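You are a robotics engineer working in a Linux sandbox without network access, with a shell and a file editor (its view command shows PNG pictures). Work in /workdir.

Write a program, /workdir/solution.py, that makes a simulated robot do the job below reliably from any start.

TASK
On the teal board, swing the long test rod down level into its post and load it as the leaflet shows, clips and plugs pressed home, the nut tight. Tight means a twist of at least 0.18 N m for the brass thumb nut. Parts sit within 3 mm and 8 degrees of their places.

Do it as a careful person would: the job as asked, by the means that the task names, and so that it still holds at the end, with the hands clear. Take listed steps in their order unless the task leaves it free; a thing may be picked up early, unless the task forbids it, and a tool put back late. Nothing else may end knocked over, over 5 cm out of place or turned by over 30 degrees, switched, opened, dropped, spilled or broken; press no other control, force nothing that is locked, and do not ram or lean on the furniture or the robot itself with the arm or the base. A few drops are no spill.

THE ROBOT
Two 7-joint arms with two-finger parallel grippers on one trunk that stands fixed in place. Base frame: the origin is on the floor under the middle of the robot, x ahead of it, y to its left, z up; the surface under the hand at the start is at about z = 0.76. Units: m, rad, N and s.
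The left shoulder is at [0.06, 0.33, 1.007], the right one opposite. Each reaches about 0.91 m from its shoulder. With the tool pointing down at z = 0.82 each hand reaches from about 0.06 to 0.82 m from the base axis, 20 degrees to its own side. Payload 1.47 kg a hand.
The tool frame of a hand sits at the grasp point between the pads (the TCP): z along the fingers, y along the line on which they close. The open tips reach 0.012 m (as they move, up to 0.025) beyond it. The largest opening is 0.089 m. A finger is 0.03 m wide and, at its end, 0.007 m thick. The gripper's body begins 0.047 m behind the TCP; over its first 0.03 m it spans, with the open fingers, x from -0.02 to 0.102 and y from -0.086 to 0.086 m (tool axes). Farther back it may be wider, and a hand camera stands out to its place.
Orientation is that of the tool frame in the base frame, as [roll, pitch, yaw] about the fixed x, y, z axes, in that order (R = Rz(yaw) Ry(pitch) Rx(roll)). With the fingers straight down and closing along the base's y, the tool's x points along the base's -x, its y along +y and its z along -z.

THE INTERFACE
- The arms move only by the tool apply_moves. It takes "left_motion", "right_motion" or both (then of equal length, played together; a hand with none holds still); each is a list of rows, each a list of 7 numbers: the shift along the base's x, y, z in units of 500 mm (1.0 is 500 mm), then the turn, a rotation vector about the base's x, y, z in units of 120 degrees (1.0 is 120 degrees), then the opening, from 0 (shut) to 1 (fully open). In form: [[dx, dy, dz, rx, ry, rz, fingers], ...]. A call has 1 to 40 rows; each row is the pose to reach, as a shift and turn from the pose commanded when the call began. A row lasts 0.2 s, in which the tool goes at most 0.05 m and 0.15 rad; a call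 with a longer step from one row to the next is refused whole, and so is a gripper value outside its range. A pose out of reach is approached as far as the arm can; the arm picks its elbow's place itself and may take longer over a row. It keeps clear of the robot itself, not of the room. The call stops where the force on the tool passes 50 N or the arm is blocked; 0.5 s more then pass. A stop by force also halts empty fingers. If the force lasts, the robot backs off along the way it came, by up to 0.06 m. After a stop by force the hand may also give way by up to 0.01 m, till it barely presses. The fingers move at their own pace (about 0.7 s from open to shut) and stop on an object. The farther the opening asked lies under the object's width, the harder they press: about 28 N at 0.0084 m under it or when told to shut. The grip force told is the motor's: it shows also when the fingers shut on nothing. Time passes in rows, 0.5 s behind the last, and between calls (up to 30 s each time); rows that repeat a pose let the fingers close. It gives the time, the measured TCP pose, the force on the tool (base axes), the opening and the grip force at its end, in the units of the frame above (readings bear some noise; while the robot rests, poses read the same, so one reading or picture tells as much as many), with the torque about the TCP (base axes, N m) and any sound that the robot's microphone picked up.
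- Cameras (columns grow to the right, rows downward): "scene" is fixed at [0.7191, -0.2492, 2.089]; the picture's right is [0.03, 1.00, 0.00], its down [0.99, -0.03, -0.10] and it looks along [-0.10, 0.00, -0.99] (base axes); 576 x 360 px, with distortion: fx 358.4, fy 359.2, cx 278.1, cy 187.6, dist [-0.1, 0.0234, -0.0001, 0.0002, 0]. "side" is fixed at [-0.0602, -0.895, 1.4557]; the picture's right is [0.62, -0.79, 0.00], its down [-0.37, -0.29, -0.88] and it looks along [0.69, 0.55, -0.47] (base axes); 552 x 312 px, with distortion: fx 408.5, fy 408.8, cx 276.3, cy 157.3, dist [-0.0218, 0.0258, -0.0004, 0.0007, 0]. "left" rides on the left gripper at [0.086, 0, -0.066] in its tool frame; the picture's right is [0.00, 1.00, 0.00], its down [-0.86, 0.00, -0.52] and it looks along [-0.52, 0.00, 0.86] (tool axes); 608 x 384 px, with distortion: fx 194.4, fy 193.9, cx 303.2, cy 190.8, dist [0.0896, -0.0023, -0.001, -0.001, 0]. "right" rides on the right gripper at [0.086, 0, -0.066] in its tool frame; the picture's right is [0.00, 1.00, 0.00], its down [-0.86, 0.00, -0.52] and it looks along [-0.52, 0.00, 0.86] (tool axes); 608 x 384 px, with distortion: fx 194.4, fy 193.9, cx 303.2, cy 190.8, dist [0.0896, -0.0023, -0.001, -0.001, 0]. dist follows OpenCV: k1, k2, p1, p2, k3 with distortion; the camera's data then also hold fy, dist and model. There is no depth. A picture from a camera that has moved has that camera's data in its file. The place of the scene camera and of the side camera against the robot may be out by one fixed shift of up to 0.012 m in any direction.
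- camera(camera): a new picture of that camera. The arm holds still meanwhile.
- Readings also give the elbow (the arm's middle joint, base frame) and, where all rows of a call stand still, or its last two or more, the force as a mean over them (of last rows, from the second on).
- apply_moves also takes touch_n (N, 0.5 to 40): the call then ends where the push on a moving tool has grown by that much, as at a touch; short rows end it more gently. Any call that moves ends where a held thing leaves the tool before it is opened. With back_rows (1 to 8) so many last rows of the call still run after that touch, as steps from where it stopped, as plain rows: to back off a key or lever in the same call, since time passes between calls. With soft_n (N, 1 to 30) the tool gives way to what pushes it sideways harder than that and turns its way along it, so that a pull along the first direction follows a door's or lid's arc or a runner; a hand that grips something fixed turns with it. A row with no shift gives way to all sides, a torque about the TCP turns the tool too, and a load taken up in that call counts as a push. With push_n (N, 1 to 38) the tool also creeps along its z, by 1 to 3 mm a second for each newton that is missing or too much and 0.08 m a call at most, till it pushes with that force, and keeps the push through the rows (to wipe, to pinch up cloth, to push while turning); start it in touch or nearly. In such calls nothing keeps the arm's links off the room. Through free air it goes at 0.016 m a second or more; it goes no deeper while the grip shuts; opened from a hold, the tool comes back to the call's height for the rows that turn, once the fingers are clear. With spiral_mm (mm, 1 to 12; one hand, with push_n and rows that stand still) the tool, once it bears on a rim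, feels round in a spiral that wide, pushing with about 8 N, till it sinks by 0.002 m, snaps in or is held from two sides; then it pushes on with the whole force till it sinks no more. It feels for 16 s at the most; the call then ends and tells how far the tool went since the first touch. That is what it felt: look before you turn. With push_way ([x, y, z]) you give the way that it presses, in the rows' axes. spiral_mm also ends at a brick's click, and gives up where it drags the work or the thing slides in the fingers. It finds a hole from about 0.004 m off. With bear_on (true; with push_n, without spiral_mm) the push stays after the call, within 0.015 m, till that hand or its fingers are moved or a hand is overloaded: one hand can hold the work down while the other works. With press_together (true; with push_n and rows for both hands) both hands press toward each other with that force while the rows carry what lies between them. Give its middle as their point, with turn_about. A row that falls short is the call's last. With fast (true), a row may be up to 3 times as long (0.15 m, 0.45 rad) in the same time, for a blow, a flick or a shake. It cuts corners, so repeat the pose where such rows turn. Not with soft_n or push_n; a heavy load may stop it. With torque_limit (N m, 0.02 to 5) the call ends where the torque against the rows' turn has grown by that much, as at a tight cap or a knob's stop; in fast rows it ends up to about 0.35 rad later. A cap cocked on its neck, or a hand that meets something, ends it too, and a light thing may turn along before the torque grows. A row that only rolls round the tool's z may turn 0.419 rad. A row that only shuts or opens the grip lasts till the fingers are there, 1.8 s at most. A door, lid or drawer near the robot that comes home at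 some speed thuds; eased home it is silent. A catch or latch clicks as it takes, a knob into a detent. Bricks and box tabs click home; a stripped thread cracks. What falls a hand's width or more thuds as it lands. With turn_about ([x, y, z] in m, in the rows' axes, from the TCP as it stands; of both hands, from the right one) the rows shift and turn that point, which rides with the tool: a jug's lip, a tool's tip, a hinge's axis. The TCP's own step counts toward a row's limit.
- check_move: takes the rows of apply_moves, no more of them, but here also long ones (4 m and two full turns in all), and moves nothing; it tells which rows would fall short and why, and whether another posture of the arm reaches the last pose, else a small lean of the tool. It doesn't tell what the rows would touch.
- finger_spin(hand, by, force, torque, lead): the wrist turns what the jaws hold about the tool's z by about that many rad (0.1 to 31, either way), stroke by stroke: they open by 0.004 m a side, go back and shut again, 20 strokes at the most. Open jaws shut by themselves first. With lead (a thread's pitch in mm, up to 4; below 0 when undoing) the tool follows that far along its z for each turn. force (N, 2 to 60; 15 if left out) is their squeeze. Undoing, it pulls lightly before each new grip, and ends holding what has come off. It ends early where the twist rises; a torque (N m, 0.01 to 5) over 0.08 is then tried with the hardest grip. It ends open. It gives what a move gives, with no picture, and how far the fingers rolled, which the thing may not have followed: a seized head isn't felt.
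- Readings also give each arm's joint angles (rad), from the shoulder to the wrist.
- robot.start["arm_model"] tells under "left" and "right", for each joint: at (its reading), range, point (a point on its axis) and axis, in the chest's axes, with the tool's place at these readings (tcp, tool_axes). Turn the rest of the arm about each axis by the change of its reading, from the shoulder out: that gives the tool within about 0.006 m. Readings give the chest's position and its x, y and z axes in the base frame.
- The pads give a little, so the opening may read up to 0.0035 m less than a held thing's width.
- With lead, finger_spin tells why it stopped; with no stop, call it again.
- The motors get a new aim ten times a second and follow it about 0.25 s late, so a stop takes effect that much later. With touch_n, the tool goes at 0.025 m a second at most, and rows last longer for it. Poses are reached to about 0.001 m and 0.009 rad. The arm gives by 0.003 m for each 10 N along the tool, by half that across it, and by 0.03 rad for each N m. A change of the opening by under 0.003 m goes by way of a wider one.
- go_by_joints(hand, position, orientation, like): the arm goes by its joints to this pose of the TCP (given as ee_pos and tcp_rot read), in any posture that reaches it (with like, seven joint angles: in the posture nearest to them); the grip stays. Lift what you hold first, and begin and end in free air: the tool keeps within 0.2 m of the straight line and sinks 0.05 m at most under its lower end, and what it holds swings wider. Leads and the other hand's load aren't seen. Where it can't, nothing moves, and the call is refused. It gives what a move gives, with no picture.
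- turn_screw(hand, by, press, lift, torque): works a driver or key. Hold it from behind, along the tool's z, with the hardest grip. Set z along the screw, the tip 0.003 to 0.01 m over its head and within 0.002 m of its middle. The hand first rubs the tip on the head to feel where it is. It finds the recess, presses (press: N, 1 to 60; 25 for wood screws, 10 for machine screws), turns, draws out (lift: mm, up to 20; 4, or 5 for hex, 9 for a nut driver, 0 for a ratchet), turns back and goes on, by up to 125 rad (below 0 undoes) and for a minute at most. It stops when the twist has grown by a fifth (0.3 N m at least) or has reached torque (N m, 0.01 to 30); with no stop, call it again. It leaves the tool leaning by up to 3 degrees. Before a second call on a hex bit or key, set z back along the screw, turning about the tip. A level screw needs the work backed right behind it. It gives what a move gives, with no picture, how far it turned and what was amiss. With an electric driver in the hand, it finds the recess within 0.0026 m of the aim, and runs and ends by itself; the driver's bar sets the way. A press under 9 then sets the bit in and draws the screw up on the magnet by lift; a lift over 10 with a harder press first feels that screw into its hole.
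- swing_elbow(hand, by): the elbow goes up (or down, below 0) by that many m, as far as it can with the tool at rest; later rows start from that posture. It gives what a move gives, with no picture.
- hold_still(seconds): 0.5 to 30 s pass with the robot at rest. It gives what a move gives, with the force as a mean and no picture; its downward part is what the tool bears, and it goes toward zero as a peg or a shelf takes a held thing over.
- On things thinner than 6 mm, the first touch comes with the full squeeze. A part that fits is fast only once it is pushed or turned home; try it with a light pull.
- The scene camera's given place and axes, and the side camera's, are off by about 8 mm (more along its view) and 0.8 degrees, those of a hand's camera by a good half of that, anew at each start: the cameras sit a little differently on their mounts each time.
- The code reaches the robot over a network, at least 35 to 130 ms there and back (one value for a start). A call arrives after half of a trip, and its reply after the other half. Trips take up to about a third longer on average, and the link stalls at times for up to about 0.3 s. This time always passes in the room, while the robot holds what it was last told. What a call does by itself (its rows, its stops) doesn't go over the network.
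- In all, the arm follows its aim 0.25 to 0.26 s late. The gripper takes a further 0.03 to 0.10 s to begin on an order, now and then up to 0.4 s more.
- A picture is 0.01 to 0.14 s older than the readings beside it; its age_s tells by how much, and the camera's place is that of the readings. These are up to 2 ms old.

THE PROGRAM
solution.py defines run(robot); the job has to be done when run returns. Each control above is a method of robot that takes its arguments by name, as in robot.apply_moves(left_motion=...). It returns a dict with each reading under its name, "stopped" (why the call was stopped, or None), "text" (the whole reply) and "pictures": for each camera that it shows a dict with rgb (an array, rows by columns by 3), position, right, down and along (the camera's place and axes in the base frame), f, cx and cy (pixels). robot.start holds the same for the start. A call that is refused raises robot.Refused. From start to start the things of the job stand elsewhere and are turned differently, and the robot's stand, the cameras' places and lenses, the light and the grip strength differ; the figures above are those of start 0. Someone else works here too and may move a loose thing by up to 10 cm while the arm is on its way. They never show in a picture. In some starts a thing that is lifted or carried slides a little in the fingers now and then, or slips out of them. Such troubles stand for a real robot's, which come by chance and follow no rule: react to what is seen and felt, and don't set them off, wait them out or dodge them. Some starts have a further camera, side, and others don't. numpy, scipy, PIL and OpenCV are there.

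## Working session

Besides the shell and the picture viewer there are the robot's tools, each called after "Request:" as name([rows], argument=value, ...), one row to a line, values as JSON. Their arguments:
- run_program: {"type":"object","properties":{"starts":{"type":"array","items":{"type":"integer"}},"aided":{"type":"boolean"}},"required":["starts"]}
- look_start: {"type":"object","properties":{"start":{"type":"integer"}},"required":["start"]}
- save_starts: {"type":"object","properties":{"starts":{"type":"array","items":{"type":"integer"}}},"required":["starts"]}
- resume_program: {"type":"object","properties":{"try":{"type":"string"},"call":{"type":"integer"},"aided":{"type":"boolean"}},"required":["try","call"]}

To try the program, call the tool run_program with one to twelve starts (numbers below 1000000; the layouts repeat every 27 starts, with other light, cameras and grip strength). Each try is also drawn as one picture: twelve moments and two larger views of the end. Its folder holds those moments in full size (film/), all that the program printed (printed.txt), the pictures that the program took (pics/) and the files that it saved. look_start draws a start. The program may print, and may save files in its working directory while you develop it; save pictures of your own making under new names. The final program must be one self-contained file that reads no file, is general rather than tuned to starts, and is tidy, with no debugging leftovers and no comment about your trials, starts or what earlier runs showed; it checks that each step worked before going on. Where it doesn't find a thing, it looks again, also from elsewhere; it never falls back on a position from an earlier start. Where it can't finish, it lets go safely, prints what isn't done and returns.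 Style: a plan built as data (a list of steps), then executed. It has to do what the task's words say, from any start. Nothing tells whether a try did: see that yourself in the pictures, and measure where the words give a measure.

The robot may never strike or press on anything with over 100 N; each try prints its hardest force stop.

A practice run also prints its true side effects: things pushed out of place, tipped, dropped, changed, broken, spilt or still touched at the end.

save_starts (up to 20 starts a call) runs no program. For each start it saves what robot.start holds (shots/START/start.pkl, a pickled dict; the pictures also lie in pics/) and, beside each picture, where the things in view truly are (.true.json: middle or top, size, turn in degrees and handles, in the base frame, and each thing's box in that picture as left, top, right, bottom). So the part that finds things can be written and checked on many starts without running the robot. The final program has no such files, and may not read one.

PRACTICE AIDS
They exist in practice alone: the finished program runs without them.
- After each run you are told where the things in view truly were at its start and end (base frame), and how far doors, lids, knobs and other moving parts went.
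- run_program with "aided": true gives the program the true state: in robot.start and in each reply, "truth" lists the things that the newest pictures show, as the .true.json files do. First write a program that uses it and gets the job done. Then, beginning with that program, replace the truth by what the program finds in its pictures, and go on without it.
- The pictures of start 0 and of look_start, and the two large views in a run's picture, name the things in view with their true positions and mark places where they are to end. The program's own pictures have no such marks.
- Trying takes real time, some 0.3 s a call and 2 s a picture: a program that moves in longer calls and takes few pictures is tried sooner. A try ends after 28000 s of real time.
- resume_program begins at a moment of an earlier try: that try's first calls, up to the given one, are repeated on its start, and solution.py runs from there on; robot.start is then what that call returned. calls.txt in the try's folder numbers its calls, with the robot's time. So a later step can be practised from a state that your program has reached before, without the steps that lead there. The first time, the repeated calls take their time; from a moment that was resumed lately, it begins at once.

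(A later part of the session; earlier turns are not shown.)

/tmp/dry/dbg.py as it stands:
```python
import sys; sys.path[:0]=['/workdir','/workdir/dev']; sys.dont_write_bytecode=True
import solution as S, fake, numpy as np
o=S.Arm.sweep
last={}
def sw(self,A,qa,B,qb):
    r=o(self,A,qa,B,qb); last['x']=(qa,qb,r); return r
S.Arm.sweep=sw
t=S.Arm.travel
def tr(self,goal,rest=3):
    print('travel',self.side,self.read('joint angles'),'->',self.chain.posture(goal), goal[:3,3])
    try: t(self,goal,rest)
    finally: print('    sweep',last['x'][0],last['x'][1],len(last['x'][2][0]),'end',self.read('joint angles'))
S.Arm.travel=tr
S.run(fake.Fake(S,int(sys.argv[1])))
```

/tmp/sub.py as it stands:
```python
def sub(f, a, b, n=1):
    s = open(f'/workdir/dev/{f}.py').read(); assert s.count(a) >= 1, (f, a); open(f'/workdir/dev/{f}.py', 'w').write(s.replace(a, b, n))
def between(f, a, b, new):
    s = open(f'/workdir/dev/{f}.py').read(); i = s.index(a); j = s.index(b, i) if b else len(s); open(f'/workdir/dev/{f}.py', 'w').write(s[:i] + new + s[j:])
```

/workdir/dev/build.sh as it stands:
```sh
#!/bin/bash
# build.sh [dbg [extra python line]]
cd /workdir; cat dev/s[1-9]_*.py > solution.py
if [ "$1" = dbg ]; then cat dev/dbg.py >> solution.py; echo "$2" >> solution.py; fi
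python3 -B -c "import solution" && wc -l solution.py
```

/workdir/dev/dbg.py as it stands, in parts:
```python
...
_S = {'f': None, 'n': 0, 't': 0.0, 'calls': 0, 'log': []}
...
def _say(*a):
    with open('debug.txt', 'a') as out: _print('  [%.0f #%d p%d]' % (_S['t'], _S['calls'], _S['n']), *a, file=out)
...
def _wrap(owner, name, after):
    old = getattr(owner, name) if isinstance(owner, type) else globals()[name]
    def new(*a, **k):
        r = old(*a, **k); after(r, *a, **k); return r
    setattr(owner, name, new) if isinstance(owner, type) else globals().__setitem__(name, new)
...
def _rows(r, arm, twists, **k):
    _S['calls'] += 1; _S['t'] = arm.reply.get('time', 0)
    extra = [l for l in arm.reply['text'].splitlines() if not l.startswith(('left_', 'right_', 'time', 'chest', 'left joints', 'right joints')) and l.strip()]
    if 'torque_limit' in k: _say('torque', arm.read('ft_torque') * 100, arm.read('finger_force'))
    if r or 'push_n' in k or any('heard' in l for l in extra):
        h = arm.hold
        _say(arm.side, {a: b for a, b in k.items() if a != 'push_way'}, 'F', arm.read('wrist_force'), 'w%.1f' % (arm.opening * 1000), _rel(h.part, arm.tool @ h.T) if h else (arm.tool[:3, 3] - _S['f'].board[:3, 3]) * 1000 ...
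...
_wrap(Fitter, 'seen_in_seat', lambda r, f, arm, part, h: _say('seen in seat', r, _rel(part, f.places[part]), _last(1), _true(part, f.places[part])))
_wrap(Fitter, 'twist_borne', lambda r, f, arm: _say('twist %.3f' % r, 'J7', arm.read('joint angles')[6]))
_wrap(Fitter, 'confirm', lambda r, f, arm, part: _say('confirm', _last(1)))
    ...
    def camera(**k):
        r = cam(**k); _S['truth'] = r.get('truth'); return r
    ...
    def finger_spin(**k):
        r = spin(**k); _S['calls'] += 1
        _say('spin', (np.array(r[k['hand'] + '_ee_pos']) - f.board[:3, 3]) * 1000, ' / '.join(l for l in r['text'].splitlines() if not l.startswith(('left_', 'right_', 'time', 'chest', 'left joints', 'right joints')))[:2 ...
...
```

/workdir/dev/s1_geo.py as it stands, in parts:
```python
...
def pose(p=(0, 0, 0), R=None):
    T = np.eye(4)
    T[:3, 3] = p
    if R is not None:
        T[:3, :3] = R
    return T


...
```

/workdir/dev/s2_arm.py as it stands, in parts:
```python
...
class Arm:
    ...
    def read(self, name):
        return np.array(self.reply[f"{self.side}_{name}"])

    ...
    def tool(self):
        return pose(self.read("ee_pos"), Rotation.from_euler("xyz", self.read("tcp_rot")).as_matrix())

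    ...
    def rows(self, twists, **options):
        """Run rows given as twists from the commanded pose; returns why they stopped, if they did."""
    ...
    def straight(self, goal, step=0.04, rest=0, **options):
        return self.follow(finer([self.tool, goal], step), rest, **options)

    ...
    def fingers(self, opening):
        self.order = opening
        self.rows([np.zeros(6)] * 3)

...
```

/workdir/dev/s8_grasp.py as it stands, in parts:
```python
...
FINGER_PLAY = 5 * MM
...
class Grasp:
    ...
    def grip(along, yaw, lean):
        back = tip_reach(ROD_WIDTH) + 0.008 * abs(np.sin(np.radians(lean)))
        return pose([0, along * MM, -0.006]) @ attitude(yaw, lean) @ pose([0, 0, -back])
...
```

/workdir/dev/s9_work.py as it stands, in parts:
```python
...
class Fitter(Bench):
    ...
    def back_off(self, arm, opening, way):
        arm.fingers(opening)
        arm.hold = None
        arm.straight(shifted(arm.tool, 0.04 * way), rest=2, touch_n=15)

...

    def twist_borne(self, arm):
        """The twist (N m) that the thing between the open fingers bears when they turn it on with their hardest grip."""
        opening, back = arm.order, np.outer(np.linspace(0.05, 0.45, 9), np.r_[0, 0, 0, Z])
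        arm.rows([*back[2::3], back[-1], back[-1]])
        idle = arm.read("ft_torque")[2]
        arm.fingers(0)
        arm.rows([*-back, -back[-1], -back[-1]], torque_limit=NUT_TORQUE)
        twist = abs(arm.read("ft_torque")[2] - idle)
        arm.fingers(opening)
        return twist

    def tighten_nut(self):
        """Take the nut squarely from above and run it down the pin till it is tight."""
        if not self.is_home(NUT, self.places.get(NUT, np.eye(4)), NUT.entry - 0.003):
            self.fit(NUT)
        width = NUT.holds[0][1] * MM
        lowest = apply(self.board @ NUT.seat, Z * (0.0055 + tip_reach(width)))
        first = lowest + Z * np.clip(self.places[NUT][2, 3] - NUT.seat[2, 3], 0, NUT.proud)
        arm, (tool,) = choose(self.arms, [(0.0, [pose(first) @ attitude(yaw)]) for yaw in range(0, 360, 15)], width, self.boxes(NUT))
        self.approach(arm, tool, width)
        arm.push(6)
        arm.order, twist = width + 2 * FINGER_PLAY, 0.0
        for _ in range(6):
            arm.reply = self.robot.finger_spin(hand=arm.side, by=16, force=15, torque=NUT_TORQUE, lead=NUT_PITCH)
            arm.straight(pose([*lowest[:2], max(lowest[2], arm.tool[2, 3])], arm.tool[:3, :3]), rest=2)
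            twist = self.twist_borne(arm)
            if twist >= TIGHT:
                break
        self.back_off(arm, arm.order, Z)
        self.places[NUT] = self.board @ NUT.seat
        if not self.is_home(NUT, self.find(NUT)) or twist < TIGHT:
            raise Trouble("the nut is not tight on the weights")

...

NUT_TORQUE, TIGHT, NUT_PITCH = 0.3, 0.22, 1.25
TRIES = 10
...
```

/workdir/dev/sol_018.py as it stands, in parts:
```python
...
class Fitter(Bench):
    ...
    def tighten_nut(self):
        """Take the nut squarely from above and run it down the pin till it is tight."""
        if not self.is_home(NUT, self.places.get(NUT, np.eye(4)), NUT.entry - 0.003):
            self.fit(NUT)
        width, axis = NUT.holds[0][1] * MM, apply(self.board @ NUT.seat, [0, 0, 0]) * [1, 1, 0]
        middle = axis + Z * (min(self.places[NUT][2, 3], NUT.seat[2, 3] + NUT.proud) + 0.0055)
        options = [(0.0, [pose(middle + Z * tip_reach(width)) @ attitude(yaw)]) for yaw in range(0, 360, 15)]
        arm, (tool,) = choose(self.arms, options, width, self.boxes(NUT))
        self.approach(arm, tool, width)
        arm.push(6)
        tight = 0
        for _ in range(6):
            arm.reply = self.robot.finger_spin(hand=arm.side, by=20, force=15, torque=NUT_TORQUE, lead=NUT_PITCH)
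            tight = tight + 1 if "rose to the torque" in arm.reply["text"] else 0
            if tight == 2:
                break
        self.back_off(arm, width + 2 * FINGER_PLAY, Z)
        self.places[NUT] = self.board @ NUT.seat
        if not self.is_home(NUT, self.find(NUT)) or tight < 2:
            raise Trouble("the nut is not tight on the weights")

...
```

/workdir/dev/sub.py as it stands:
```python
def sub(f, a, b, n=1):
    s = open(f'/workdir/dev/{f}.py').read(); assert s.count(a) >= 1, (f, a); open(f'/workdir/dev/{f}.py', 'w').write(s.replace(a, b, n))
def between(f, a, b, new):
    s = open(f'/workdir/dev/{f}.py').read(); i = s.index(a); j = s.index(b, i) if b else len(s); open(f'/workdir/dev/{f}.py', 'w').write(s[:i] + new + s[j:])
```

Request:
resume_program(try="019_start167", call=326, aided=true)

```text
start 167: the program ran to its end; ended at 973 s after 47 calls; force stops 0; side effects: none; picture: runs/020_start167/film.png
truly, at the start (base frame, m): large test weight middle [0.604, 0.177, 0.778], turned 107.0 degrees; medium test weight middle [0.389, 0.206, 0.775], turned -104.0 degrees; small test weight middle [0.351, 0.111, 0.775], turned 75.0 degrees; forked rest post middle [0.525, -0.39, 0.814], turned -90.0 degrees; weight saddle middle [0.49, 0.151, 0.807], turned -103.0 degrees; brass thumb nut middle [0.378, -0.394, 0.779], turned -139.0 degrees; clip-on bubble level middle [0.426, -0.446, 0.786], turned 41.0 degrees; power link plug middle [0.523, -0.466, 0.778], turned -28.0 degrees; long test rod middle [0.515, -0.18, 0.977], turned to 54.8 degrees (shut 0.0, open 55.0); torque stand middle [0.53, -0.13, 0.882], turned -90.0 degrees; torque test kit board middle [0.495, -0.13, 0.775], turned -90.0 degrees
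truly, at the end (base frame, m): large test weight middle [0.515, 0.015, 0.879], turned 48.0 degrees; medium test weight middle [0.515, 0.015, 0.891], turned 133.0 degrees; small test weight middle [0.515, 0.015, 0.901], turned 94.0 degrees; forked rest post middle [0.515, -0.055, 0.82], turned 90.0 degrees; weight saddle middle [0.515, 0.015, 0.884], turned -90.0 degrees; brass thumb nut middle [0.515, 0.015, 0.913], turned -124.0 degrees; clip-on bubble level middle [0.515, -0.125, 0.868], turned -90.0 degrees; power link plug middle [0.523, -0.466, 0.778], turned -28.0 degrees; long test rod middle [0.515, -0.118, 0.857], turned to -0.1 degrees (shut 0.0, open 55.0); torque test kit board middle [0.495, -0.13, 0.775], turned -90.0 degrees; torque stand middle [0.53, -0.13, 0.882], turned -90.0 degrees; torque test leaflet middle [0.765, 0.157, 0.893], turned -89.0 degrees; red battery lead middle [0.743, -0.2, 0.88]; red crocodile clip middle [0.808, -0.228, 0.963], turned -85.0 degrees; lead battery middle [0.843, -0.231, 0.908], turned -85.0 degrees; red motor switch middle [0.688, -0.361, 0.878], turned to 12.0 degrees (shut -12.0, open 12.0)
truly, parts that move: long test rod turns from 0 (shut) to 55 (open) degrees: 54.8 at the start, -0.1 to 54.8 on the way, -0.1 at the end; red motor switch turns from -12 (shut) to 12 (open) degrees: 12 at the start, 12 to 12 on the way, 12 at the end
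[{'name': 'brass thumb nut', 'centre': [0.515, 0.015, 0.913], 'size': [0.025, 0.025, 0.014], 'yaw': -117.0, 'tilt': 0, 'foot_top_z': [0.906, 0.92]}] [ 0.67  0.36 -0.03  1.65  0.02  1.13  2.32] -96.82986737710912
step 0.1 limit 0.16: turned 17 stop stopped in row 5 (right hand): the torque grew by  torque -0.01->-0.02 w 25.9 25.1 {'centre': array([0.52, 0.01, 0.91]), 'yaw': np.float64(-117.0)}
step 0.1 limit 0.2: turned 18 stop stopped in row 5 (right hand): the torque grew by  torque 0.01->-0.05 w 26.1 25.2 {'centre': array([0.52, 0.01, 0.91]), 'yaw': np.float64(-118.0)}
step 0.1 limit 0.24: turned 20 stop stopped in row 5 (right hand): the torque grew by  torque -0.02->-0.02 w 26.0 25.3 {'centre': array([0.52, 0.01, 0.91]), 'yaw': np.float64(-118.0)}
step 0.1 limit 0.3: turned 69 stop None torque 0.03->0.11 w 26.0 25.5 {'centre': array([0.52, 0.01, 0.91]), 'yaw': np.float64(-119.0)}
step 0.03 limit 0.24: turned 22 stop stopped in row 14 (right hand): the torque grew by torque -0.01->-0.02 w 25.8 25.2 {'centre': array([0.52, 0.01, 0.91]), 'yaw': np.float64(-119.0)}
step 0.03 limit 0.3: turned 51 stop None torque 0.03->0.17 w 25.8 25.2 {'centre': array([0.52, 0.01, 0.91]), 'yaw': np.float64(-121.0)}
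step 0.4 limit 0.24: turned 91 stop None torque -0.02->0.17 w 26.0 25.6 {'centre': array([0.52, 0.01, 0.91]), 'yaw': np.float64(-122.0)}
step 0.4 limit 0.3: turned 92 stop None torque 0.01->0.22 w 25.8 25.8 {'centre': array([0.52, 0.01, 0.91]), 'yaw': np.float64(-123.0)}
step 0.4 limit 0.4: turned 92 stop None torque 0.01->0.14 w 25.6 25.6 {'centre': array([0.52, 0.01, 0.91]), 'yaw': np.float64(-124.0)}
```

```bash
cd /workdir; python3 - <<'E'
exec(open('/workdir/dev/sub.py').read())
between('s9_work', '    def twist_borne', '    def tighten_nut', '''    def resists(self, arm, torque):
        """Whether the thing between the open fingers bears this twist when they turn it on with their hardest grip."""
        opening, back = arm.order, np.outer(np.arange(1, 9) / 10, np.r_[0, 0, 0, Z])
        arm.rows(back[[3, 7, 7]])
        arm.fingers(0)
        stopped = arm.rows(-back, torque_limit=torque)
        arm.fingers(opening)
        return "torque" in (stopped or "")

''')
between('s9_work', '        arm.order, twist = width', '        self.back_off(arm, arm.order, Z)', '''        arm.order, tight = width + 2 * FINGER_PLAY, 0
        for _ in range(7):
            arm.reply = self.robot.finger_spin(hand=arm.side, by=8 if tight else 20, force=15, torque=NUT_TORQUE, lead=NUT_PITCH)
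            arm.straight(pose([*lowest[:2], max(lowest[2], arm.tool[2, 3])], arm.tool[:3, :3]), rest=2)
            tight = tight + 1 if self.resists(arm, TIGHT) else 0
            if tight == 2:
                break
''')
sub('s9_work', 'or twist < TIGHT:', 'or tight < 2:')
sub('s9_work', '0.3, 0.22, 1.25', '0.3, 0.21, 1.25')
sub('dbg', "_wrap(Fitter, 'twist_borne', lambda r, f, arm: _say('twist %.3f' % r,", "_wrap(Fitter, 'resists', lambda r, f, arm, t: _say('resists', r, [t['yaw'] for t in _S['f'].robot.camera(camera=arm.side).get('truth') or [] if 'nut' in t['name']],")
sub('dbg', "if 'torque_limit' in k: _say('torque', arm.read('ft_torque') * 100, arm.read('finger_force'))\n    if r or", "if r or")
sub('dbg', "_say('resists', r,", "_S.__setitem__('calls', _S['calls'] + 1) or _say('resists', r,")
E
sed -n '/def resists/,/def clear_hands/p' dev/s9_work.py
```

```text
    def resists(self, arm, torque):
        """Whether the thing between the open fingers bears this twist when they turn it on with their hardest grip."""
        opening, back = arm.order, np.outer(np.arange(1, 9) / 10, np.r_[0, 0, 0, Z])
        arm.rows(back[[3, 7, 7]])
        arm.fingers(0)
        stopped = arm.rows(-back, torque_limit=torque)
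        arm.fingers(opening)
        return "torque" in (stopped or "")

    def tighten_nut(self):
        """Take the nut squarely from above and run it down the pin till it is tight."""
        if not self.is_home(NUT, self.places.get(NUT, np.eye(4)), NUT.entry - 0.003):
            self.fit(NUT)
        width = NUT.holds[0][1] * MM
        lowest = apply(self.board @ NUT.seat, Z * (0.0055 + tip_reach(width)))
        first = lowest + Z * np.clip(self.places[NUT][2, 3] - NUT.seat[2, 3], 0, NUT.proud)
        arm, (tool,) = choose(self.arms, [(0.0, [pose(first) @ attitude(yaw)]) for yaw in range(0, 360, 15)], width, self.boxes(NUT))
        self.approach(arm, tool, width)
        arm.push(6)
        arm.order, tight = width + 2 * FINGER_PLAY, 0
        for _ in range(7):
            arm.reply = self.robot.finger_spin(hand=arm.side, by=8 if tight else 20, force=15, torque=NUT_TORQUE, lead=NUT_PITCH)
            arm.straight(pose([*lowest[:2], max(lowest[2], arm.tool[2, 3])], arm.tool[:3, :3]), rest=2)
            tight = tight + 1 if self.resists(arm, TIGHT) else 0
            if tight == 2:
                break
        self.back_off(arm, arm.order, Z)
        self.places[NUT] = self.board @ NUT.seat
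        if not self.is_home(NUT, self.find(NUT)) or tight < 2:
            raise Trouble("the nut is not tight on the weights")

    def clear_hands(self):
```

```bash
cd /workdir; cat dev/tr.sh; for r in 170 172 174 181; do echo "=== $r"; dev/tr.sh 018_start$r 4 5 | cut -c1-210; done
```

```text
#!/bin/bash
# tr.sh RUN before after : context round troubles
sed 's/the commanded pose.*//; s/the force on the tool changed by as much as was asked/touch/; s/stopped in row [0-9]* ([a-z]* hand)://' /workdir/runs/$1/debug.txt | cut -c1-170 | grep -B${2:-2} -A${3:-3} "^trouble" | grep -v "^done"
=== 170
  [277 #104 p21] confirm 1.13
  [292 #114 p22] confirm 1.13
  [296 #117 p23] hold moved 0.5 1.05 w44.1 TRUE-est [ 0.6 -0.2  0.3] tilt +1
  [302 #118 p23] left {} F [-1.  -0.3  0.1] w0.0 [-78. -28. 809.] tilt 0 |  the held thing left the tool; 
trouble (clip the bubble level onto the rod): the bubble level slipped out of the fingers
  [316 #125 p25] inspect bubble level [-78. -28. 786.] tilt 0 -> [-77. -28. 786.] tilt 0 1.10,1.05 TRUE-est [ 0.3 -0.5 -0.3] tilt -0
  [316 #125 p25] plan  right 1.5 [270.   22.5   0.    5. ] direct
  [332 #130 p26] confirm 0.97
  [345 #139 p27] confirm 1.08
  [349 #142 p28] hold moved 0.3 0.89 w44.1 TRUE-est [-0.2  0.1 -0. ] tilt -0
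=== 172
  [967 #328 p66] confirm 0.92
  [979 #336 p67] confirm 0.96
  [983 #339 p68] hold moved 1.1 0.93 w27.9 TRUE-est [ 0.8 -0.1  0.7] tilt -0
  [991 #340 p68] left {} F [-0.4 -0.2  0.6] w0.1 [-82.  51. 849.] tilt 0 |  the held thing left the tool; 
trouble (press the power plug into its socket): the power plug slipped out of the fingers
  [1006 #347 p70] inspect power plug [-82.  51. 790.] tilt 0 -> [-101.   62.  779.] tilt 91 0.89,1.03 TRUE-est [-0.5  0.5 -1.4] tilt -1
  [1006 #347 p70] plan  right 1.4 [270.  -90.    0.    3.5] stage [-88.   0. 778.] tilt 90
  [1023 #352 p71] confirm 1.03
  [1038 #362 p72] confirm 0.97
  [1042 #365 p73] hold moved 0.9 0.84 w27.9 TRUE-est [-0.2  0.4  0.6] tilt -1
--
  [1097 #386 p77] confirm 1.12
  [1110 #395 p78] confirm 0.70
  [1114 #398 p79] hold moved 0.7 0.81 w27.9 TRUE-est [ 0.7 -0.2  0.4] tilt -0
  [1122 #399 p79] left {} F [ 1.  -0.5 -0.2] w0.0 [ -61. -105.  817.] tilt 67 |  the held thing left the tool; 
trouble (press the power plug into its socket): the power plug slipped out of the fingers
  [1142 #407 p81] inspect power plug [ -61. -105.  781.] tilt 67 -> [ -55. -114.  779.] tilt 90 0.76,1.06 TRUE-est [ 0.9 -0.1 -0. ] tilt +1
  [1142 #407 p81] plan  left 5.5 [270. -30.  12.   5.] direct
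  [1161 #411 p82] confirm 1.09
  [1176 #421 p83] confirm 1.09
  [1180 #424 p84] hold moved 0.2 0.69 w27.8 TRUE-est [ 0.  -0.1  0.1] tilt +2
=== 174
  [710 #284 p58] inspect thumb nut [-100.   23.  780.] tilt 4 -> [-100.   23.  779.] tilt 0 1.00,0.89 TRUE-est [-0.2  0.1  0. ] tilt -0
  [710 #284 p58] plan  right 0.6 [0 0 0 7] direct
  [725 #288 p59] confirm 1.05
trouble (put the thumb nut on the pin): the thumb nut is no longer where it was
  [762 #308 p63] inspect thumb nut [-100.   23.  779.] tilt 0 -> [-91. -55. 779.] tilt 0 1.09,0.92 TRUE-est [-0.2  0.2 -0. ] tilt -0
  [762 #308 p63] plan  right 0.6 [0 0 0 7] direct
  [771 #311 p64] confirm 1.01
  [784 #320 p65] confirm 1.05
  [788 #323 p66] hold moved 0.8 0.86 w25.6 TRUE-est [ 0.3 -0.2  1.3] tilt -0
--
  [1053 #370 p73] confirm 1.10
  [1068 #380 p74] confirm 1.03
  [1071 #383 p75] hold moved 0.2 0.88 w28.3 TRUE-est [ 0.9 -0.4 -0.9] tilt +1
  [1091 #390 p76] hold moved 9.7 0.93 w28.3 TRUE-est [ 0.8 -0.3  0.3] tilt -29
trouble (press the power plug into its socket): the power plug sits badly in the fingers
  [1101 #392 p76] right {'touch_n': 3} F [-0.3 -1.   0.5] w28.3 [-88.   0. 790.] tilt 30 |  touch; 
  [1121 #400 p78] inspect power plug [-88.   0. 790.] tilt 30 -> [-89.   1. 790.] tilt 0 1.42,0.91 TRUE-est [-0.4 -0.2  0.4] tilt -0
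  [1121 #400 p78] plan  left 1.9 [ 90. -15.   0.  10.] direct
  [1131 #403 p79] confirm 1.10
  [1145 #413 p80] confirm 0.97
=== 181
  [316 #93 p20] confirm 1.03
  [335 #103 p21] confirm 0.91
  [341 #105 p21] hold moved 0.0 0.91 w28.8 TRUE-est [-0.2 -1.1 21.9] tilt -0
  [352 #106 p21] right {} F [ 0.5 -0.1 -0.8] w0.0 [ -88. -125.  806.] tilt 90 |  the held thing left the tool; 
trouble (clip the bubble level onto the rod): the bubble level slipped out of the fingers
  [369 #113 p23] inspect bubble level [ -88. -125.  780.] tilt 90 -> [ -82. -121.  782.] tilt 85 1.03,0.89 TRUE-est [-0.6 -0.1  0.4] tilt +1
  [369 #113 p23] plan  left 4.7 [ 90.   30.  -12.    3.5] direct
  [406 #118 p24] confirm 0.59
  [424 #128 p25] confirm 0.84
  [430 #131 p26] hold moved 0.7 0.77 w44.0 TRUE-est [ 0.4 -0.  -0.1] tilt -0
--
  [1090 #370 p70] confirm 0.89
  [1101 #376 p71] confirm 1.01
  [1106 #379 p72] hold moved 0.3 0.88 w25.5 TRUE-est [ 0.2 -0.  -0.1] tilt -0
  [1126 #381 p72] right {} F [0.3 0.4 0.1] w0.0 [-90.  40. 803.] tilt 0 |  the held thing left the tool; 
trouble (put the thumb nut on the pin): the thumb nut slipped out of the fingers
  [1150 #390 p75] inspect thumb nut [-90.  40. 779.] tilt 0 -> [-87.  -6. 779.] tilt 0 0.92,0.99 TRUE-est [-0.2 -0.5 -0. ] tilt -0
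  [1150 #390 p75] plan  right 0.6 [0 0 0 7] direct
  [1157 #393 p76] confirm 1.02
  [1176 #403 p77] confirm 0.93
  [1181 #406 p78] hold moved 0.2 0.77 w26.0 TRUE-est [ 0.3 -0.3  0.3] tilt +1
--
  [1509 #451 p85] confirm 0.80
  [1526 #460 p86] confirm 0.76
  [1530 #462 p86] hold moved 0.0 0.76 w25.1 TRUE-est [-4.8 -1.3  2.4] tilt -0
  [1545 #463 p86] right {} F [0.7 0.3 0. ] w0.2 [  77. -262.  849.] tilt 78 |  the held thing left the tool; 
trouble (press the power plug into its socket): the power plug slipped out of the fingers
  [1566 #471 p88] inspect power plug [  77. -262.  780.] tilt 78 -> [  91. -257.  778.] tilt 90 1.00,0.97 TRUE-est [-0.7  0.7  0.1] tilt -0
  [1566 #471 p88] plan  right 3.2 [90.  97.5  0.   2. ] stage [-88.  -0. 778.] tilt 90
  [1587 #475 p89] confirm 1.18
  [1605 #485 p90] confirm 1.19
  [1611 #488 p91] hold moved 0.5 0.92 w28.2 TRUE-est [ 0.9 -0.4  0.3] tilt -0
```

```bash
cd /workdir; dev/build.sh dbg; cp solution.py dev/sol_021.py
```

```text
2120 solution.py
```

Request:
run_program(starts=[202,177,178,183,185,188,162,164,169,179], aided=true)

```text
start 202: the program ran to its end; ended at 1148 s after 433 calls; force stops 0; side effects: none; picture: runs/021_start202/film.png
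truly, at the start (base frame, m): large test weight middle [0.614, 0.189, 0.778], turned -14.0 degrees; medium test weight middle [0.357, 0.093, 0.777], turned -133.0 degrees; small test weight middle [0.438, 0.166, 0.777], turned 37.0 degrees; forked rest post middle [0.525, -0.34, 0.814], turned -90.0 degrees; weight saddle middle [0.436, 0.277, 0.795], turned 96.0 degrees; brass thumb nut middle [0.346, -0.137, 0.772], turned -180.0 degrees; clip-on bubble level middle [0.518, -0.405, 0.786], turned 116.0 degrees; power link plug middle [0.387, -0.215, 0.778], turned -57.0 degrees; long test rod middle [0.515, -0.13, 0.977], turned to 54.8 degrees (shut 0.0, open 55.0); torque stand middle [0.53, -0.08, 0.882], turned -90.0 degrees; torque test kit board middle [0.495, -0.08, 0.775], turned -90.0 degrees
truly, at the end (base frame, m): large test weight middle [0.514, 0.065, 0.879], turned -142.0 degrees; medium test weight middle [0.515, 0.064, 0.891], turned 150.0 degrees; small test weight middle [0.515, 0.064, 0.901], turned -127.0 degrees; forked rest post middle [0.515, -0.005, 0.82], turned 90.0 degrees; weight saddle middle [0.515, 0.065, 0.884], turned 90.0 degrees; brass thumb nut middle [0.515, 0.065, 0.913], turned -55.0 degrees; clip-on bubble level middle [0.515, -0.075, 0.868], turned -90.0 degrees; power link plug middle [0.475, -0.246, 0.798], turned 90.0 degrees
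truly, parts that move: long test rod turns from 0 (shut) to 55 (open) degrees: 54.8 at the start, -0.1 to 54.8 on the way, -0.1 at the end; red motor switch turns from -12 (shut) to 12 (open) degrees: 12 at the start, 12 to 12 on the way, 12 at the end; yellow pointer turns from 0 (shut) to 140 (open) degrees: 97 at the start, 97 to 97 on the way, 97 at the end
trouble (clip the saddle onto the rod's end): the weight saddle has turned in the fingers

start 177: the program ran to its end; ended at 1292 s after 496 calls; force stops 0; side effects: none; picture: runs/021_start177/film.png
truly, at the start (base frame, m): large test weight middle [0.342, 0.283, 0.778], turned 35.0 degrees; medium test weight middle [0.363, 0.182, 0.777], turned 19.0 degrees; small test weight middle [0.325, 0.101, 0.777], turned 6.0 degrees; forked rest post middle [0.475, -0.29, 0.814], turned -90.0 degrees; weight saddle middle [0.408, 0.368, 0.771], turned 0.0 degrees; brass thumb nut middle [0.311, -0.163, 0.779], turned 64.0 degrees; clip-on bubble level middle [0.359, 0.026, 0.786], turned -3.0 degrees; power link plug middle [0.333, -0.288, 0.778], turned -115.0 degrees; long test rod middle [0.465, -0.08, 0.977], turned to 54.8 degrees (shut 0.0, open 55.0); torque stand middle [0.48, -0.03, 0.882], turned -90.0 degrees; torque test kit board middle [0.445, -0.03, 0.775], turned -90.0 degrees
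truly, at the end (base frame, m): large test weight middle [0.465, 0.114, 0.879], turned 76.0 degrees; medium test weight middle [0.465, 0.115, 0.891], turned -60.0 degrees; small test weight middle [0.465, 0.114, 0.901], turned 16.0 degrees; forked rest post middle [0.465, 0.045, 0.82], turned -89.0 degrees; weight saddle middle [0.465, 0.115, 0.884], turned -90.0 degrees; brass thumb nut middle [0.465, 0.115, 0.913], turned -163.0 degrees; clip-on bubble level middle [0.465, -0.025, 0.868], turned -90.0 degrees; power link plug middle [0.425, -0.196, 0.798], turned 91.0 degrees
truly, parts that move: long test rod turns from 0 (shut) to 55 (open) degrees: 54.8 at the start, -0.1 to 54.8 on the way, -0.1 at the end; red motor switch turns from -12 (shut) to 12 (open) degrees: 12 at the start, 12 to 12 on the way, 12 at the end; yellow pointer turns from 0 (shut) to 140 (open) degrees: 97 at the start, 97 to 97 on the way, 97 at the end

start 178: the program ran to its end; ended at 1245 s after 465 calls; force stops 0; side effects: none; picture: runs/021_start178/film.png
truly, at the start (base frame, m): large test weight middle [0.406, 0.101, 0.778], turned -91.0 degrees; medium test weight middle [0.345, 0.077, 0.773], turned 82.0 degrees; small test weight middle [0.35, -0.271, 0.774], turned -167.0 degrees; forked rest post middle [0.525, -0.39, 0.814], turned -90.0 degrees; weight saddle middle [0.62, 0.146, 0.807], turned -28.0 degrees; brass thumb nut middle [0.42, -0.131, 0.779], turned -30.0 degrees; clip-on bubble level middle [0.674, -0.145, 0.782], turned -166.0 degrees; power link plug middle [0.613, -0.419, 0.778], turned -108.0 degrees; long test rod middle [0.515, -0.18, 0.977], turned to 54.8 degrees (shut 0.0, open 55.0); torque stand middle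 [0.53, -0.13, 0.882], turned -90.0 degrees; torque test kit board middle [0.495, -0.13, 0.775], turned -90.0 degrees; red motor switch middle [0.688, -0.361, 0.878], turned to 12.0 degrees (shut -12.0, open 12.0); black switch box middle [0.688, -0.36, 0.865], turned -90.0 degrees; red battery lead middle [0.743, -0.2, 0.88]; red crocodile clip middle [0.808, -0.228, 0.963], turned -85.0 degrees
truly, at the end (base frame, m): large test weight middle [0.515, 0.014, 0.879], turned 149.0 degrees; medium test weight middle [0.515, 0.015, 0.891], turned 111.0 degrees; small test weight middle [0.515, 0.015, 0.901], turned -76.0 degrees; forked rest post middle [0.515, -0.055, 0.82], turned 90.0 degrees; weight saddle middle [0.515, 0.015, 0.884], turned -90.0 degrees; brass thumb nut middle [0.515, 0.015, 0.913], turned 75.0 degrees; clip-on bubble level middle [0.515, -0.125, 0.868], turned -90.0 degrees; power link plug middle [0.475, -0.296, 0.799], turned 91.0 degrees
truly, parts that move: long test rod turns from 0 (shut) to 55 (open) degrees: 54.8 at the start, -0.1 to 54.8 on the way, -0.1 at the end; red motor switch turns from -12 (shut) to 12 (open) degrees: 12 at the start, 12 to 12 on the way, 12 at the end; yellow pointer turns from 0 (shut) to 140 (open) degrees: 97 at the start, 97 to 97 on the way, 97 at the end

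start 183: the program ran to its end; ended at 1228 s after 473 calls; force stops 0; side effects: none; picture: runs/021_start183/film.png
truly, at the start (base frame, m): large test weight middle [0.422, 0.229, 0.778], turned 27.0 degrees; medium test weight middle [0.406, 0.007, 0.777], turned -140.0 degrees; small test weight middle [0.399, 0.152, 0.773], turned 43.0 degrees; forked rest post middle [0.575, -0.34, 0.814], turned -90.0 degrees; weight saddle middle [0.681, -0.102, 0.807], turned 82.0 degrees; brass thumb nut middle [0.612, -0.389, 0.779], turned 41.0 degrees; clip-on bubble level middle [0.524, -0.352, 0.786], turned 50.0 degrees; power link plug middle [0.453, -0.141, 0.778], turned 68.0 degrees; long test rod middle [0.565, -0.13, 0.977], turned to 54.8 degrees (shut 0.0, open 55.0); torque stand middle [0.58, -0.08, 0.882], turned -90.0 degrees; torque test kit board middle [0.545, -0.08, 0.775], turned -90.0 degrees
truly, at the end (base frame, m): large test weight middle [0.565, 0.066, 0.879], turned -106.0 degrees; medium test weight middle [0.565, 0.065, 0.891], turned 117.0 degrees; small test weight middle [0.565, 0.065, 0.901], turned -104.0 degrees; forked rest post middle [0.565, -0.005, 0.82], turned 90.0 degrees; weight saddle middle [0.565, 0.065, 0.884], turned -90.0 degrees; brass thumb nut middle [0.565, 0.065, 0.913], turned 162.0 degrees; clip-on bubble level middle [0.565, -0.075, 0.868], turned -90.0 degrees; power link plug middle [0.525, -0.246, 0.799], turned 92.0 degrees
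truly, parts that move: long test rod turns from 0 (shut) to 55 (open) degrees: 54.8 at the start, -0.1 to 54.8 on the way, -0.1 at the end; red motor switch turns from -12 (shut) to 12 (open) degrees: 12 at the start, 12 to 12 on the way, 12 at the end; yellow pointer turns from 0 (shut) to 140 (open) degrees: 97 at the start, 97 to 97 on the way, 97 at the end

start 185: the program ran to its end; ended at 1251 s after 434 calls; force stops 0; side effects: none; picture: runs/021_start185/film.png
truly, at the start (base frame, m): large test weight middle [0.351, 0.32, 0.777], turned 78.0 degrees; medium test weight middle [0.543, 0.372, 0.777], turned -57.0 degrees; small test weight middle [0.378, 0.224, 0.777], turned 31.0 degrees; forked rest post middle [0.525, -0.19, 0.814], turned -90.0 degrees; weight saddle middle [0.618, 0.334, 0.807], turned 155.0 degrees; brass thumb nut middle [0.365, 0.025, 0.779], turned -65.0 degrees; clip-on bubble level middle [0.622, -0.201, 0.786], turned 125.0 degrees; power link plug middle [0.492, -0.201, 0.778], turned 116.0 degrees; long test rod middle [0.515, 0.02, 0.977], turned to 54.8 degrees (shut 0.0, open 55.0); torque stand middle [0.53, 0.07, 0.882], turned -90.0 degrees; red motor switch middle [0.688, -0.161, 0.878], turned to 12.0 degrees (shut -12.0, open 12.0); black switch box middle [0.688, -0.16, 0.865], turned -90.0 degrees; red battery lead middle [0.743, 0.0, 0.88]; red crocodile clip middle [0.809, -0.028, 0.963], turned -85.0 degrees; torque test kit board middle [0.495, 0.07, 0.775], turned -90.0 degrees; black battery lead middle [0.801, -0.177, 0.895]
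truly, at the end (base frame, m): large test weight middle [0.515, 0.214, 0.879], turned -17.0 degrees; medium test weight middle [0.515, 0.214, 0.891], turned 12.0 degrees; small test weight middle [0.514, 0.214, 0.901], turned -178.0 degrees; forked rest post middle [0.515, 0.145, 0.82], turned -90.0 degrees; weight saddle middle [0.515, 0.215, 0.884], turned 90.0 degrees; brass thumb nut middle [0.515, 0.215, 0.913], turned 90.0 degrees; clip-on bubble level middle [0.515, 0.075, 0.868], turned 90.0 degrees; power link plug middle [0.475, -0.096, 0.798], turned 89.0 degrees
truly, parts that move: long test rod turns from 0 (shut) to 55 (open) degrees: 54.8 at the start, -0.1 to 54.8 on the way, -0.1 at the end; red motor switch turns from -12 (shut) to 12 (open) degrees: 12 at the start, 12 to 12 on the way, 12 at the end; yellow pointer turns from 0 (shut) to 140 (open) degrees: 97 at the start, 97 to 97 on the way, 97 at the end

start 188: the program ran to its end; ended at 1332 s after 484 calls; force stops 0; side effects: none; picture: runs/021_start188/film.png
truly, at the start (base frame, m): large test weight middle [0.454, 0.346, 0.778], turned 171.0 degrees; medium test weight middle [0.432, 0.276, 0.777], turned 96.0 degrees; small test weight middle [0.441, 0.111, 0.777], turned -56.0 degrees; forked rest post middle [0.575, -0.19, 0.814], turned -90.0 degrees; weight saddle middle [0.54, 0.308, 0.807], turned -52.0 degrees; brass thumb nut middle [0.447, -0.248, 0.779], turned 27.0 degrees; clip-on bubble level middle [0.392, -0.231, 0.774], turned -48.0 degrees; power link plug middle [0.655, -0.201, 0.778], turned 19.0 degrees; long test rod middle [0.565, 0.02, 0.977], turned to 54.8 degrees (shut 0.0, open 55.0); torque stand middle [0.58,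 0.07, 0.882], turned -90.0 degrees; torque test kit board middle [0.545, 0.07, 0.775], turned -90.0 degrees; red motor switch middle [0.738, -0.161, 0.878], turned to 12.0 degrees (shut -12.0, open 12.0); black switch box middle [0.738, -0.16, 0.865], turned -90.0 degrees; red battery lead middle [0.793, 0.0, 0.88]; red crocodile clip middle [0.859, -0.028, 0.963], turned -85.0 degrees
truly, at the end (base frame, m): large test weight middle [0.565, 0.214, 0.879], turned 44.0 degrees; medium test weight middle [0.565, 0.214, 0.891], turned -46.0 degrees; small test weight middle [0.565, 0.214, 0.901], turned -105.0 degrees; forked rest post middle [0.565, 0.145, 0.82], turned -90.0 degrees; weight saddle middle [0.565, 0.215, 0.884], turned 90.0 degrees; brass thumb nut middle [0.565, 0.215, 0.913], turned 117.0 degrees; clip-on bubble level middle [0.565, 0.075, 0.868], turned -90.0 degrees; power link plug middle [0.525, -0.096, 0.798], turned 91.0 degrees
truly, parts that move: long test rod turns from 0 (shut) to 55 (open) degrees: 54.8 at the start, -0.1 to 54.8 on the way, -0.1 at the end; red motor switch turns from -12 (shut) to 12 (open) degrees: 12 at the start, 12 to 12 on the way, 12 at the end; yellow pointer turns from 0 (shut) to 140 (open) degrees: 97 at the start, 97 to 97 on the way, 97 at the end
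trouble (put the small weight on it): the small weight slipped out of the fingers
trouble (put the small weight on it): the small weight slipped out of the fingers

start 162: the program ran to its end; ended at 1233 s after 441 calls; force stops 0; side effects: none; picture: runs/021_start162/film.png
truly, at the start (base frame, m): large test weight middle [0.422, -0.043, 0.778], turned -34.0 degrees; medium test weight middle [0.667, 0.25, 0.777], turned -117.0 degrees; small test weight middle [0.58, 0.297, 0.777], turned 148.0 degrees; forked rest post middle [0.575, -0.29, 0.814], turned -90.0 degrees; weight saddle middle [0.627, 0.317, 0.795], turned -97.0 degrees; brass thumb nut middle [0.393, -0.202, 0.77], turned -124.0 degrees; clip-on bubble level middle [0.609, -0.314, 0.786], turned -77.0 degrees; power link plug middle [0.406, -0.307, 0.778], turned 150.0 degrees; long test rod middle [0.565, -0.08, 0.977], turned to 54.8 degrees (shut 0.0, open 55.0); torque stand middle [0.58, -0.03, 0.882], turned -90.0 degrees
truly, at the end (base frame, m): large test weight middle [0.564, 0.114, 0.879], turned 29.0 degrees; medium test weight middle [0.565, 0.114, 0.891], turned 119.0 degrees; small test weight middle [0.564, 0.115, 0.901], turned 147.0 degrees; forked rest post middle [0.565, 0.044, 0.82], turned 90.0 degrees; weight saddle middle [0.565, 0.114, 0.884], turned -90.0 degrees; brass thumb nut middle [0.565, 0.115, 0.913], turned -127.0 degrees; clip-on bubble level middle [0.565, -0.026, 0.868], turned 90.0 degrees; power link plug middle [0.525, -0.196, 0.798], turned 90.0 degrees
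truly, parts that move: long test rod turns from 0 (shut) to 55 (open) degrees: 54.8 at the start, -0.1 to 54.8 on the way, -0.1 at the end; red motor switch turns from -12 (shut) to 12 (open) degrees: 12 at the start, 12 to 12 on the way, 12 at the end; yellow pointer turns from 0 (shut) to 140 (open) degrees: 97 at the start, 97 to 97 on the way, 97 at the end

start 164: the program ran to its end; ended at 1387 s after 521 calls; force stops 0; side effects: none; picture: runs/021_start164/film.png
truly, at the start (base frame, m): large test weight middle [0.484, 0.314, 0.778], turned -165.0 degrees; medium test weight middle [0.404, 0.119, 0.777], turned 127.0 degrees; small test weight middle [0.392, 0.317, 0.777], turned 134.0 degrees; forked rest post middle [0.525, -0.24, 0.814], turned -90.0 degrees; weight saddle middle [0.552, 0.348, 0.807], turned -21.0 degrees; brass thumb nut middle [0.551, -0.283, 0.779], turned 169.0 degrees; clip-on bubble level middle [0.383, -0.027, 0.786], turned -21.0 degrees; power link plug middle [0.57, -0.203, 0.778], turned -99.0 degrees; long test rod middle [0.515, -0.03, 0.977], turned to 54.8 degrees (shut 0.0, open 55.0); torque stand middle [0.53, 0.02, 0.882], turned -90.0 degrees; torque test kit board middle [0.495, 0.02, 0.775], turned -90.0 degrees
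truly, at the end (base frame, m): large test weight middle [0.515, 0.165, 0.879], turned -177.0 degrees; medium test weight middle [0.515, 0.165, 0.891], turned 170.0 degrees; small test weight middle [0.515, 0.165, 0.901], turned 108.0 degrees; forked rest post middle [0.515, 0.095, 0.82], turned -90.0 degrees; weight saddle middle [0.515, 0.165, 0.884], turned -90.0 degrees; brass thumb nut middle [0.515, 0.165, 0.913], turned 44.0 degrees; clip-on bubble level middle [0.515, 0.025, 0.868], turned -90.0 degrees; power link plug middle [0.475, -0.146, 0.798], turned 90.0 degrees
truly, parts that move: long test rod turns from 0 (shut) to 55 (open) degrees: 54.8 at the start, -0.1 to 54.8 on the way, -0.1 at the end; red motor switch turns from -12 (shut) to 12 (open) degrees: 12 at the start, 12 to 12 on the way, 12 at the end; yellow pointer turns from 0 (shut) to 140 (open) degrees: 97 at the start, 97 to 97 on the way, 97 at the end
trouble (clip the saddle onto the rod's end): the weight saddle slipped out of the fingers

start 169: the program ran to its end; ended at 1259 s after 473 calls; force stops 0; side effects: none; picture: runs/021_start169/film.png
truly, at the start (base frame, m): large test weight middle [0.372, 0.064, 0.778], turned 149.0 degrees; medium test weight middle [0.479, 0.262, 0.773], turned 161.0 degrees; small test weight middle [0.594, 0.223, 0.777], turned 9.0 degrees; forked rest post middle [0.525, -0.34, 0.814], turned -90.0 degrees; weight saddle middle [0.396, 0.205, 0.807], turned -96.0 degrees; brass thumb nut middle [0.647, -0.133, 0.773], turned 89.0 degrees; clip-on bubble level middle [0.418, -0.123, 0.786], turned 158.0 degrees; power link plug middle [0.376, -0.391, 0.778], turned 65.0 degrees; long test rod middle [0.515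, -0.13, 0.977], turned to 54.8 degrees (shut 0.0, open 55.0); torque stand middle [0.53, -0.08, 0.882], turned -90.0 degrees; torque test kit board middle [0.495, -0.08, 0.775], turned -90.0 degrees
truly, at the end (base frame, m): large test weight middle [0.515, 0.064, 0.879], turned 110.0 degrees; medium test weight middle [0.515, 0.065, 0.891], turned 46.0 degrees; small test weight middle [0.515, 0.064, 0.901], turned 44.0 degrees; forked rest post middle [0.515, -0.005, 0.82], turned 90.0 degrees; weight saddle middle [0.515, 0.065, 0.884], turned -90.0 degrees; brass thumb nut middle [0.515, 0.065, 0.913], turned 17.0 degrees; clip-on bubble level middle [0.515, -0.075, 0.868], turned 90.0 degrees; power link plug middle [0.475, -0.246, 0.798], turned 92.0 degrees
truly, parts that move: long test rod turns from 0 (shut) to 55 (open) degrees: 54.8 at the start, -0.1 to 54.8 on the way, -0.1 at the end; red motor switch turns from -12 (shut) to 12 (open) degrees: 12 at the start, 12 to 12 on the way, 12 at the end; yellow pointer turns from 0 (shut) to 140 (open) degrees: 97 at the start, 97 to 97 on the way, 97 at the end

start 179: the program ran to its end; ended at 1451 s after 546 calls; force stops 0; side effects: none; picture: runs/021_start179/film.png
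truly, at the start (base frame, m): large test weight middle [0.571, 0.226, 0.778], turned 148.0 degrees; medium test weight middle [0.665, 0.198, 0.777], turned -71.0 degrees; small test weight middle [0.406, -0.058, 0.777], turned 59.0 degrees; forked rest post middle [0.575, -0.34, 0.814], turned -90.0 degrees; weight saddle middle [0.5, 0.305, 0.771], turned 169.0 degrees; brass thumb nut middle [0.385, -0.121, 0.767], turned 152.0 degrees; clip-on bubble level middle [0.445, -0.34, 0.786], turned 93.0 degrees; power link plug middle [0.614, -0.303, 0.778], turned -143.0 degrees; long test rod middle [0.565, -0.13, 0.977], turned to 54.8 degrees (shut 0.0, open 55.0); torque stand middle [0.58, -0.08, 0.882], turned -90.0 degrees; torque test kit board middle [0.545, -0.08, 0.775], turned -90.0 degrees
truly, at the end (base frame, m): large test weight middle [0.565, 0.065, 0.879], turned 132.0 degrees; medium test weight middle [0.565, 0.064, 0.891], turned -32.0 degrees; small test weight middle [0.566, 0.065, 0.901], turned -14.0 degrees; forked rest post middle [0.565, -0.005, 0.82], turned 90.0 degrees; weight saddle middle [0.565, 0.065, 0.884], turned 90.0 degrees; brass thumb nut middle [0.565, 0.065, 0.913], turned 77.0 degrees; clip-on bubble level middle [0.565, -0.075, 0.868], turned -90.0 degrees; power link plug middle [0.525, -0.246, 0.799], turned 92.0 degrees
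truly, parts that move: long test rod turns from 0 (shut) to 55 (open) degrees: 54.8 at the start, -0.1 to 54.8 on the way, -0.1 at the end; red motor switch turns from -12 (shut) to 12 (open) degrees: 12 at the start, 12 to 12 on the way, 12 at the end; yellow pointer turns from 0 (shut) to 140 (open) degrees: 97 at the start, 97 to 97 on the way, 97 at the end
trouble (clip the saddle onto the rod's end): the weight saddle sits badly in the fingers
trouble (clip the saddle onto the rod's end): the weight saddle sits badly in the fingers
```

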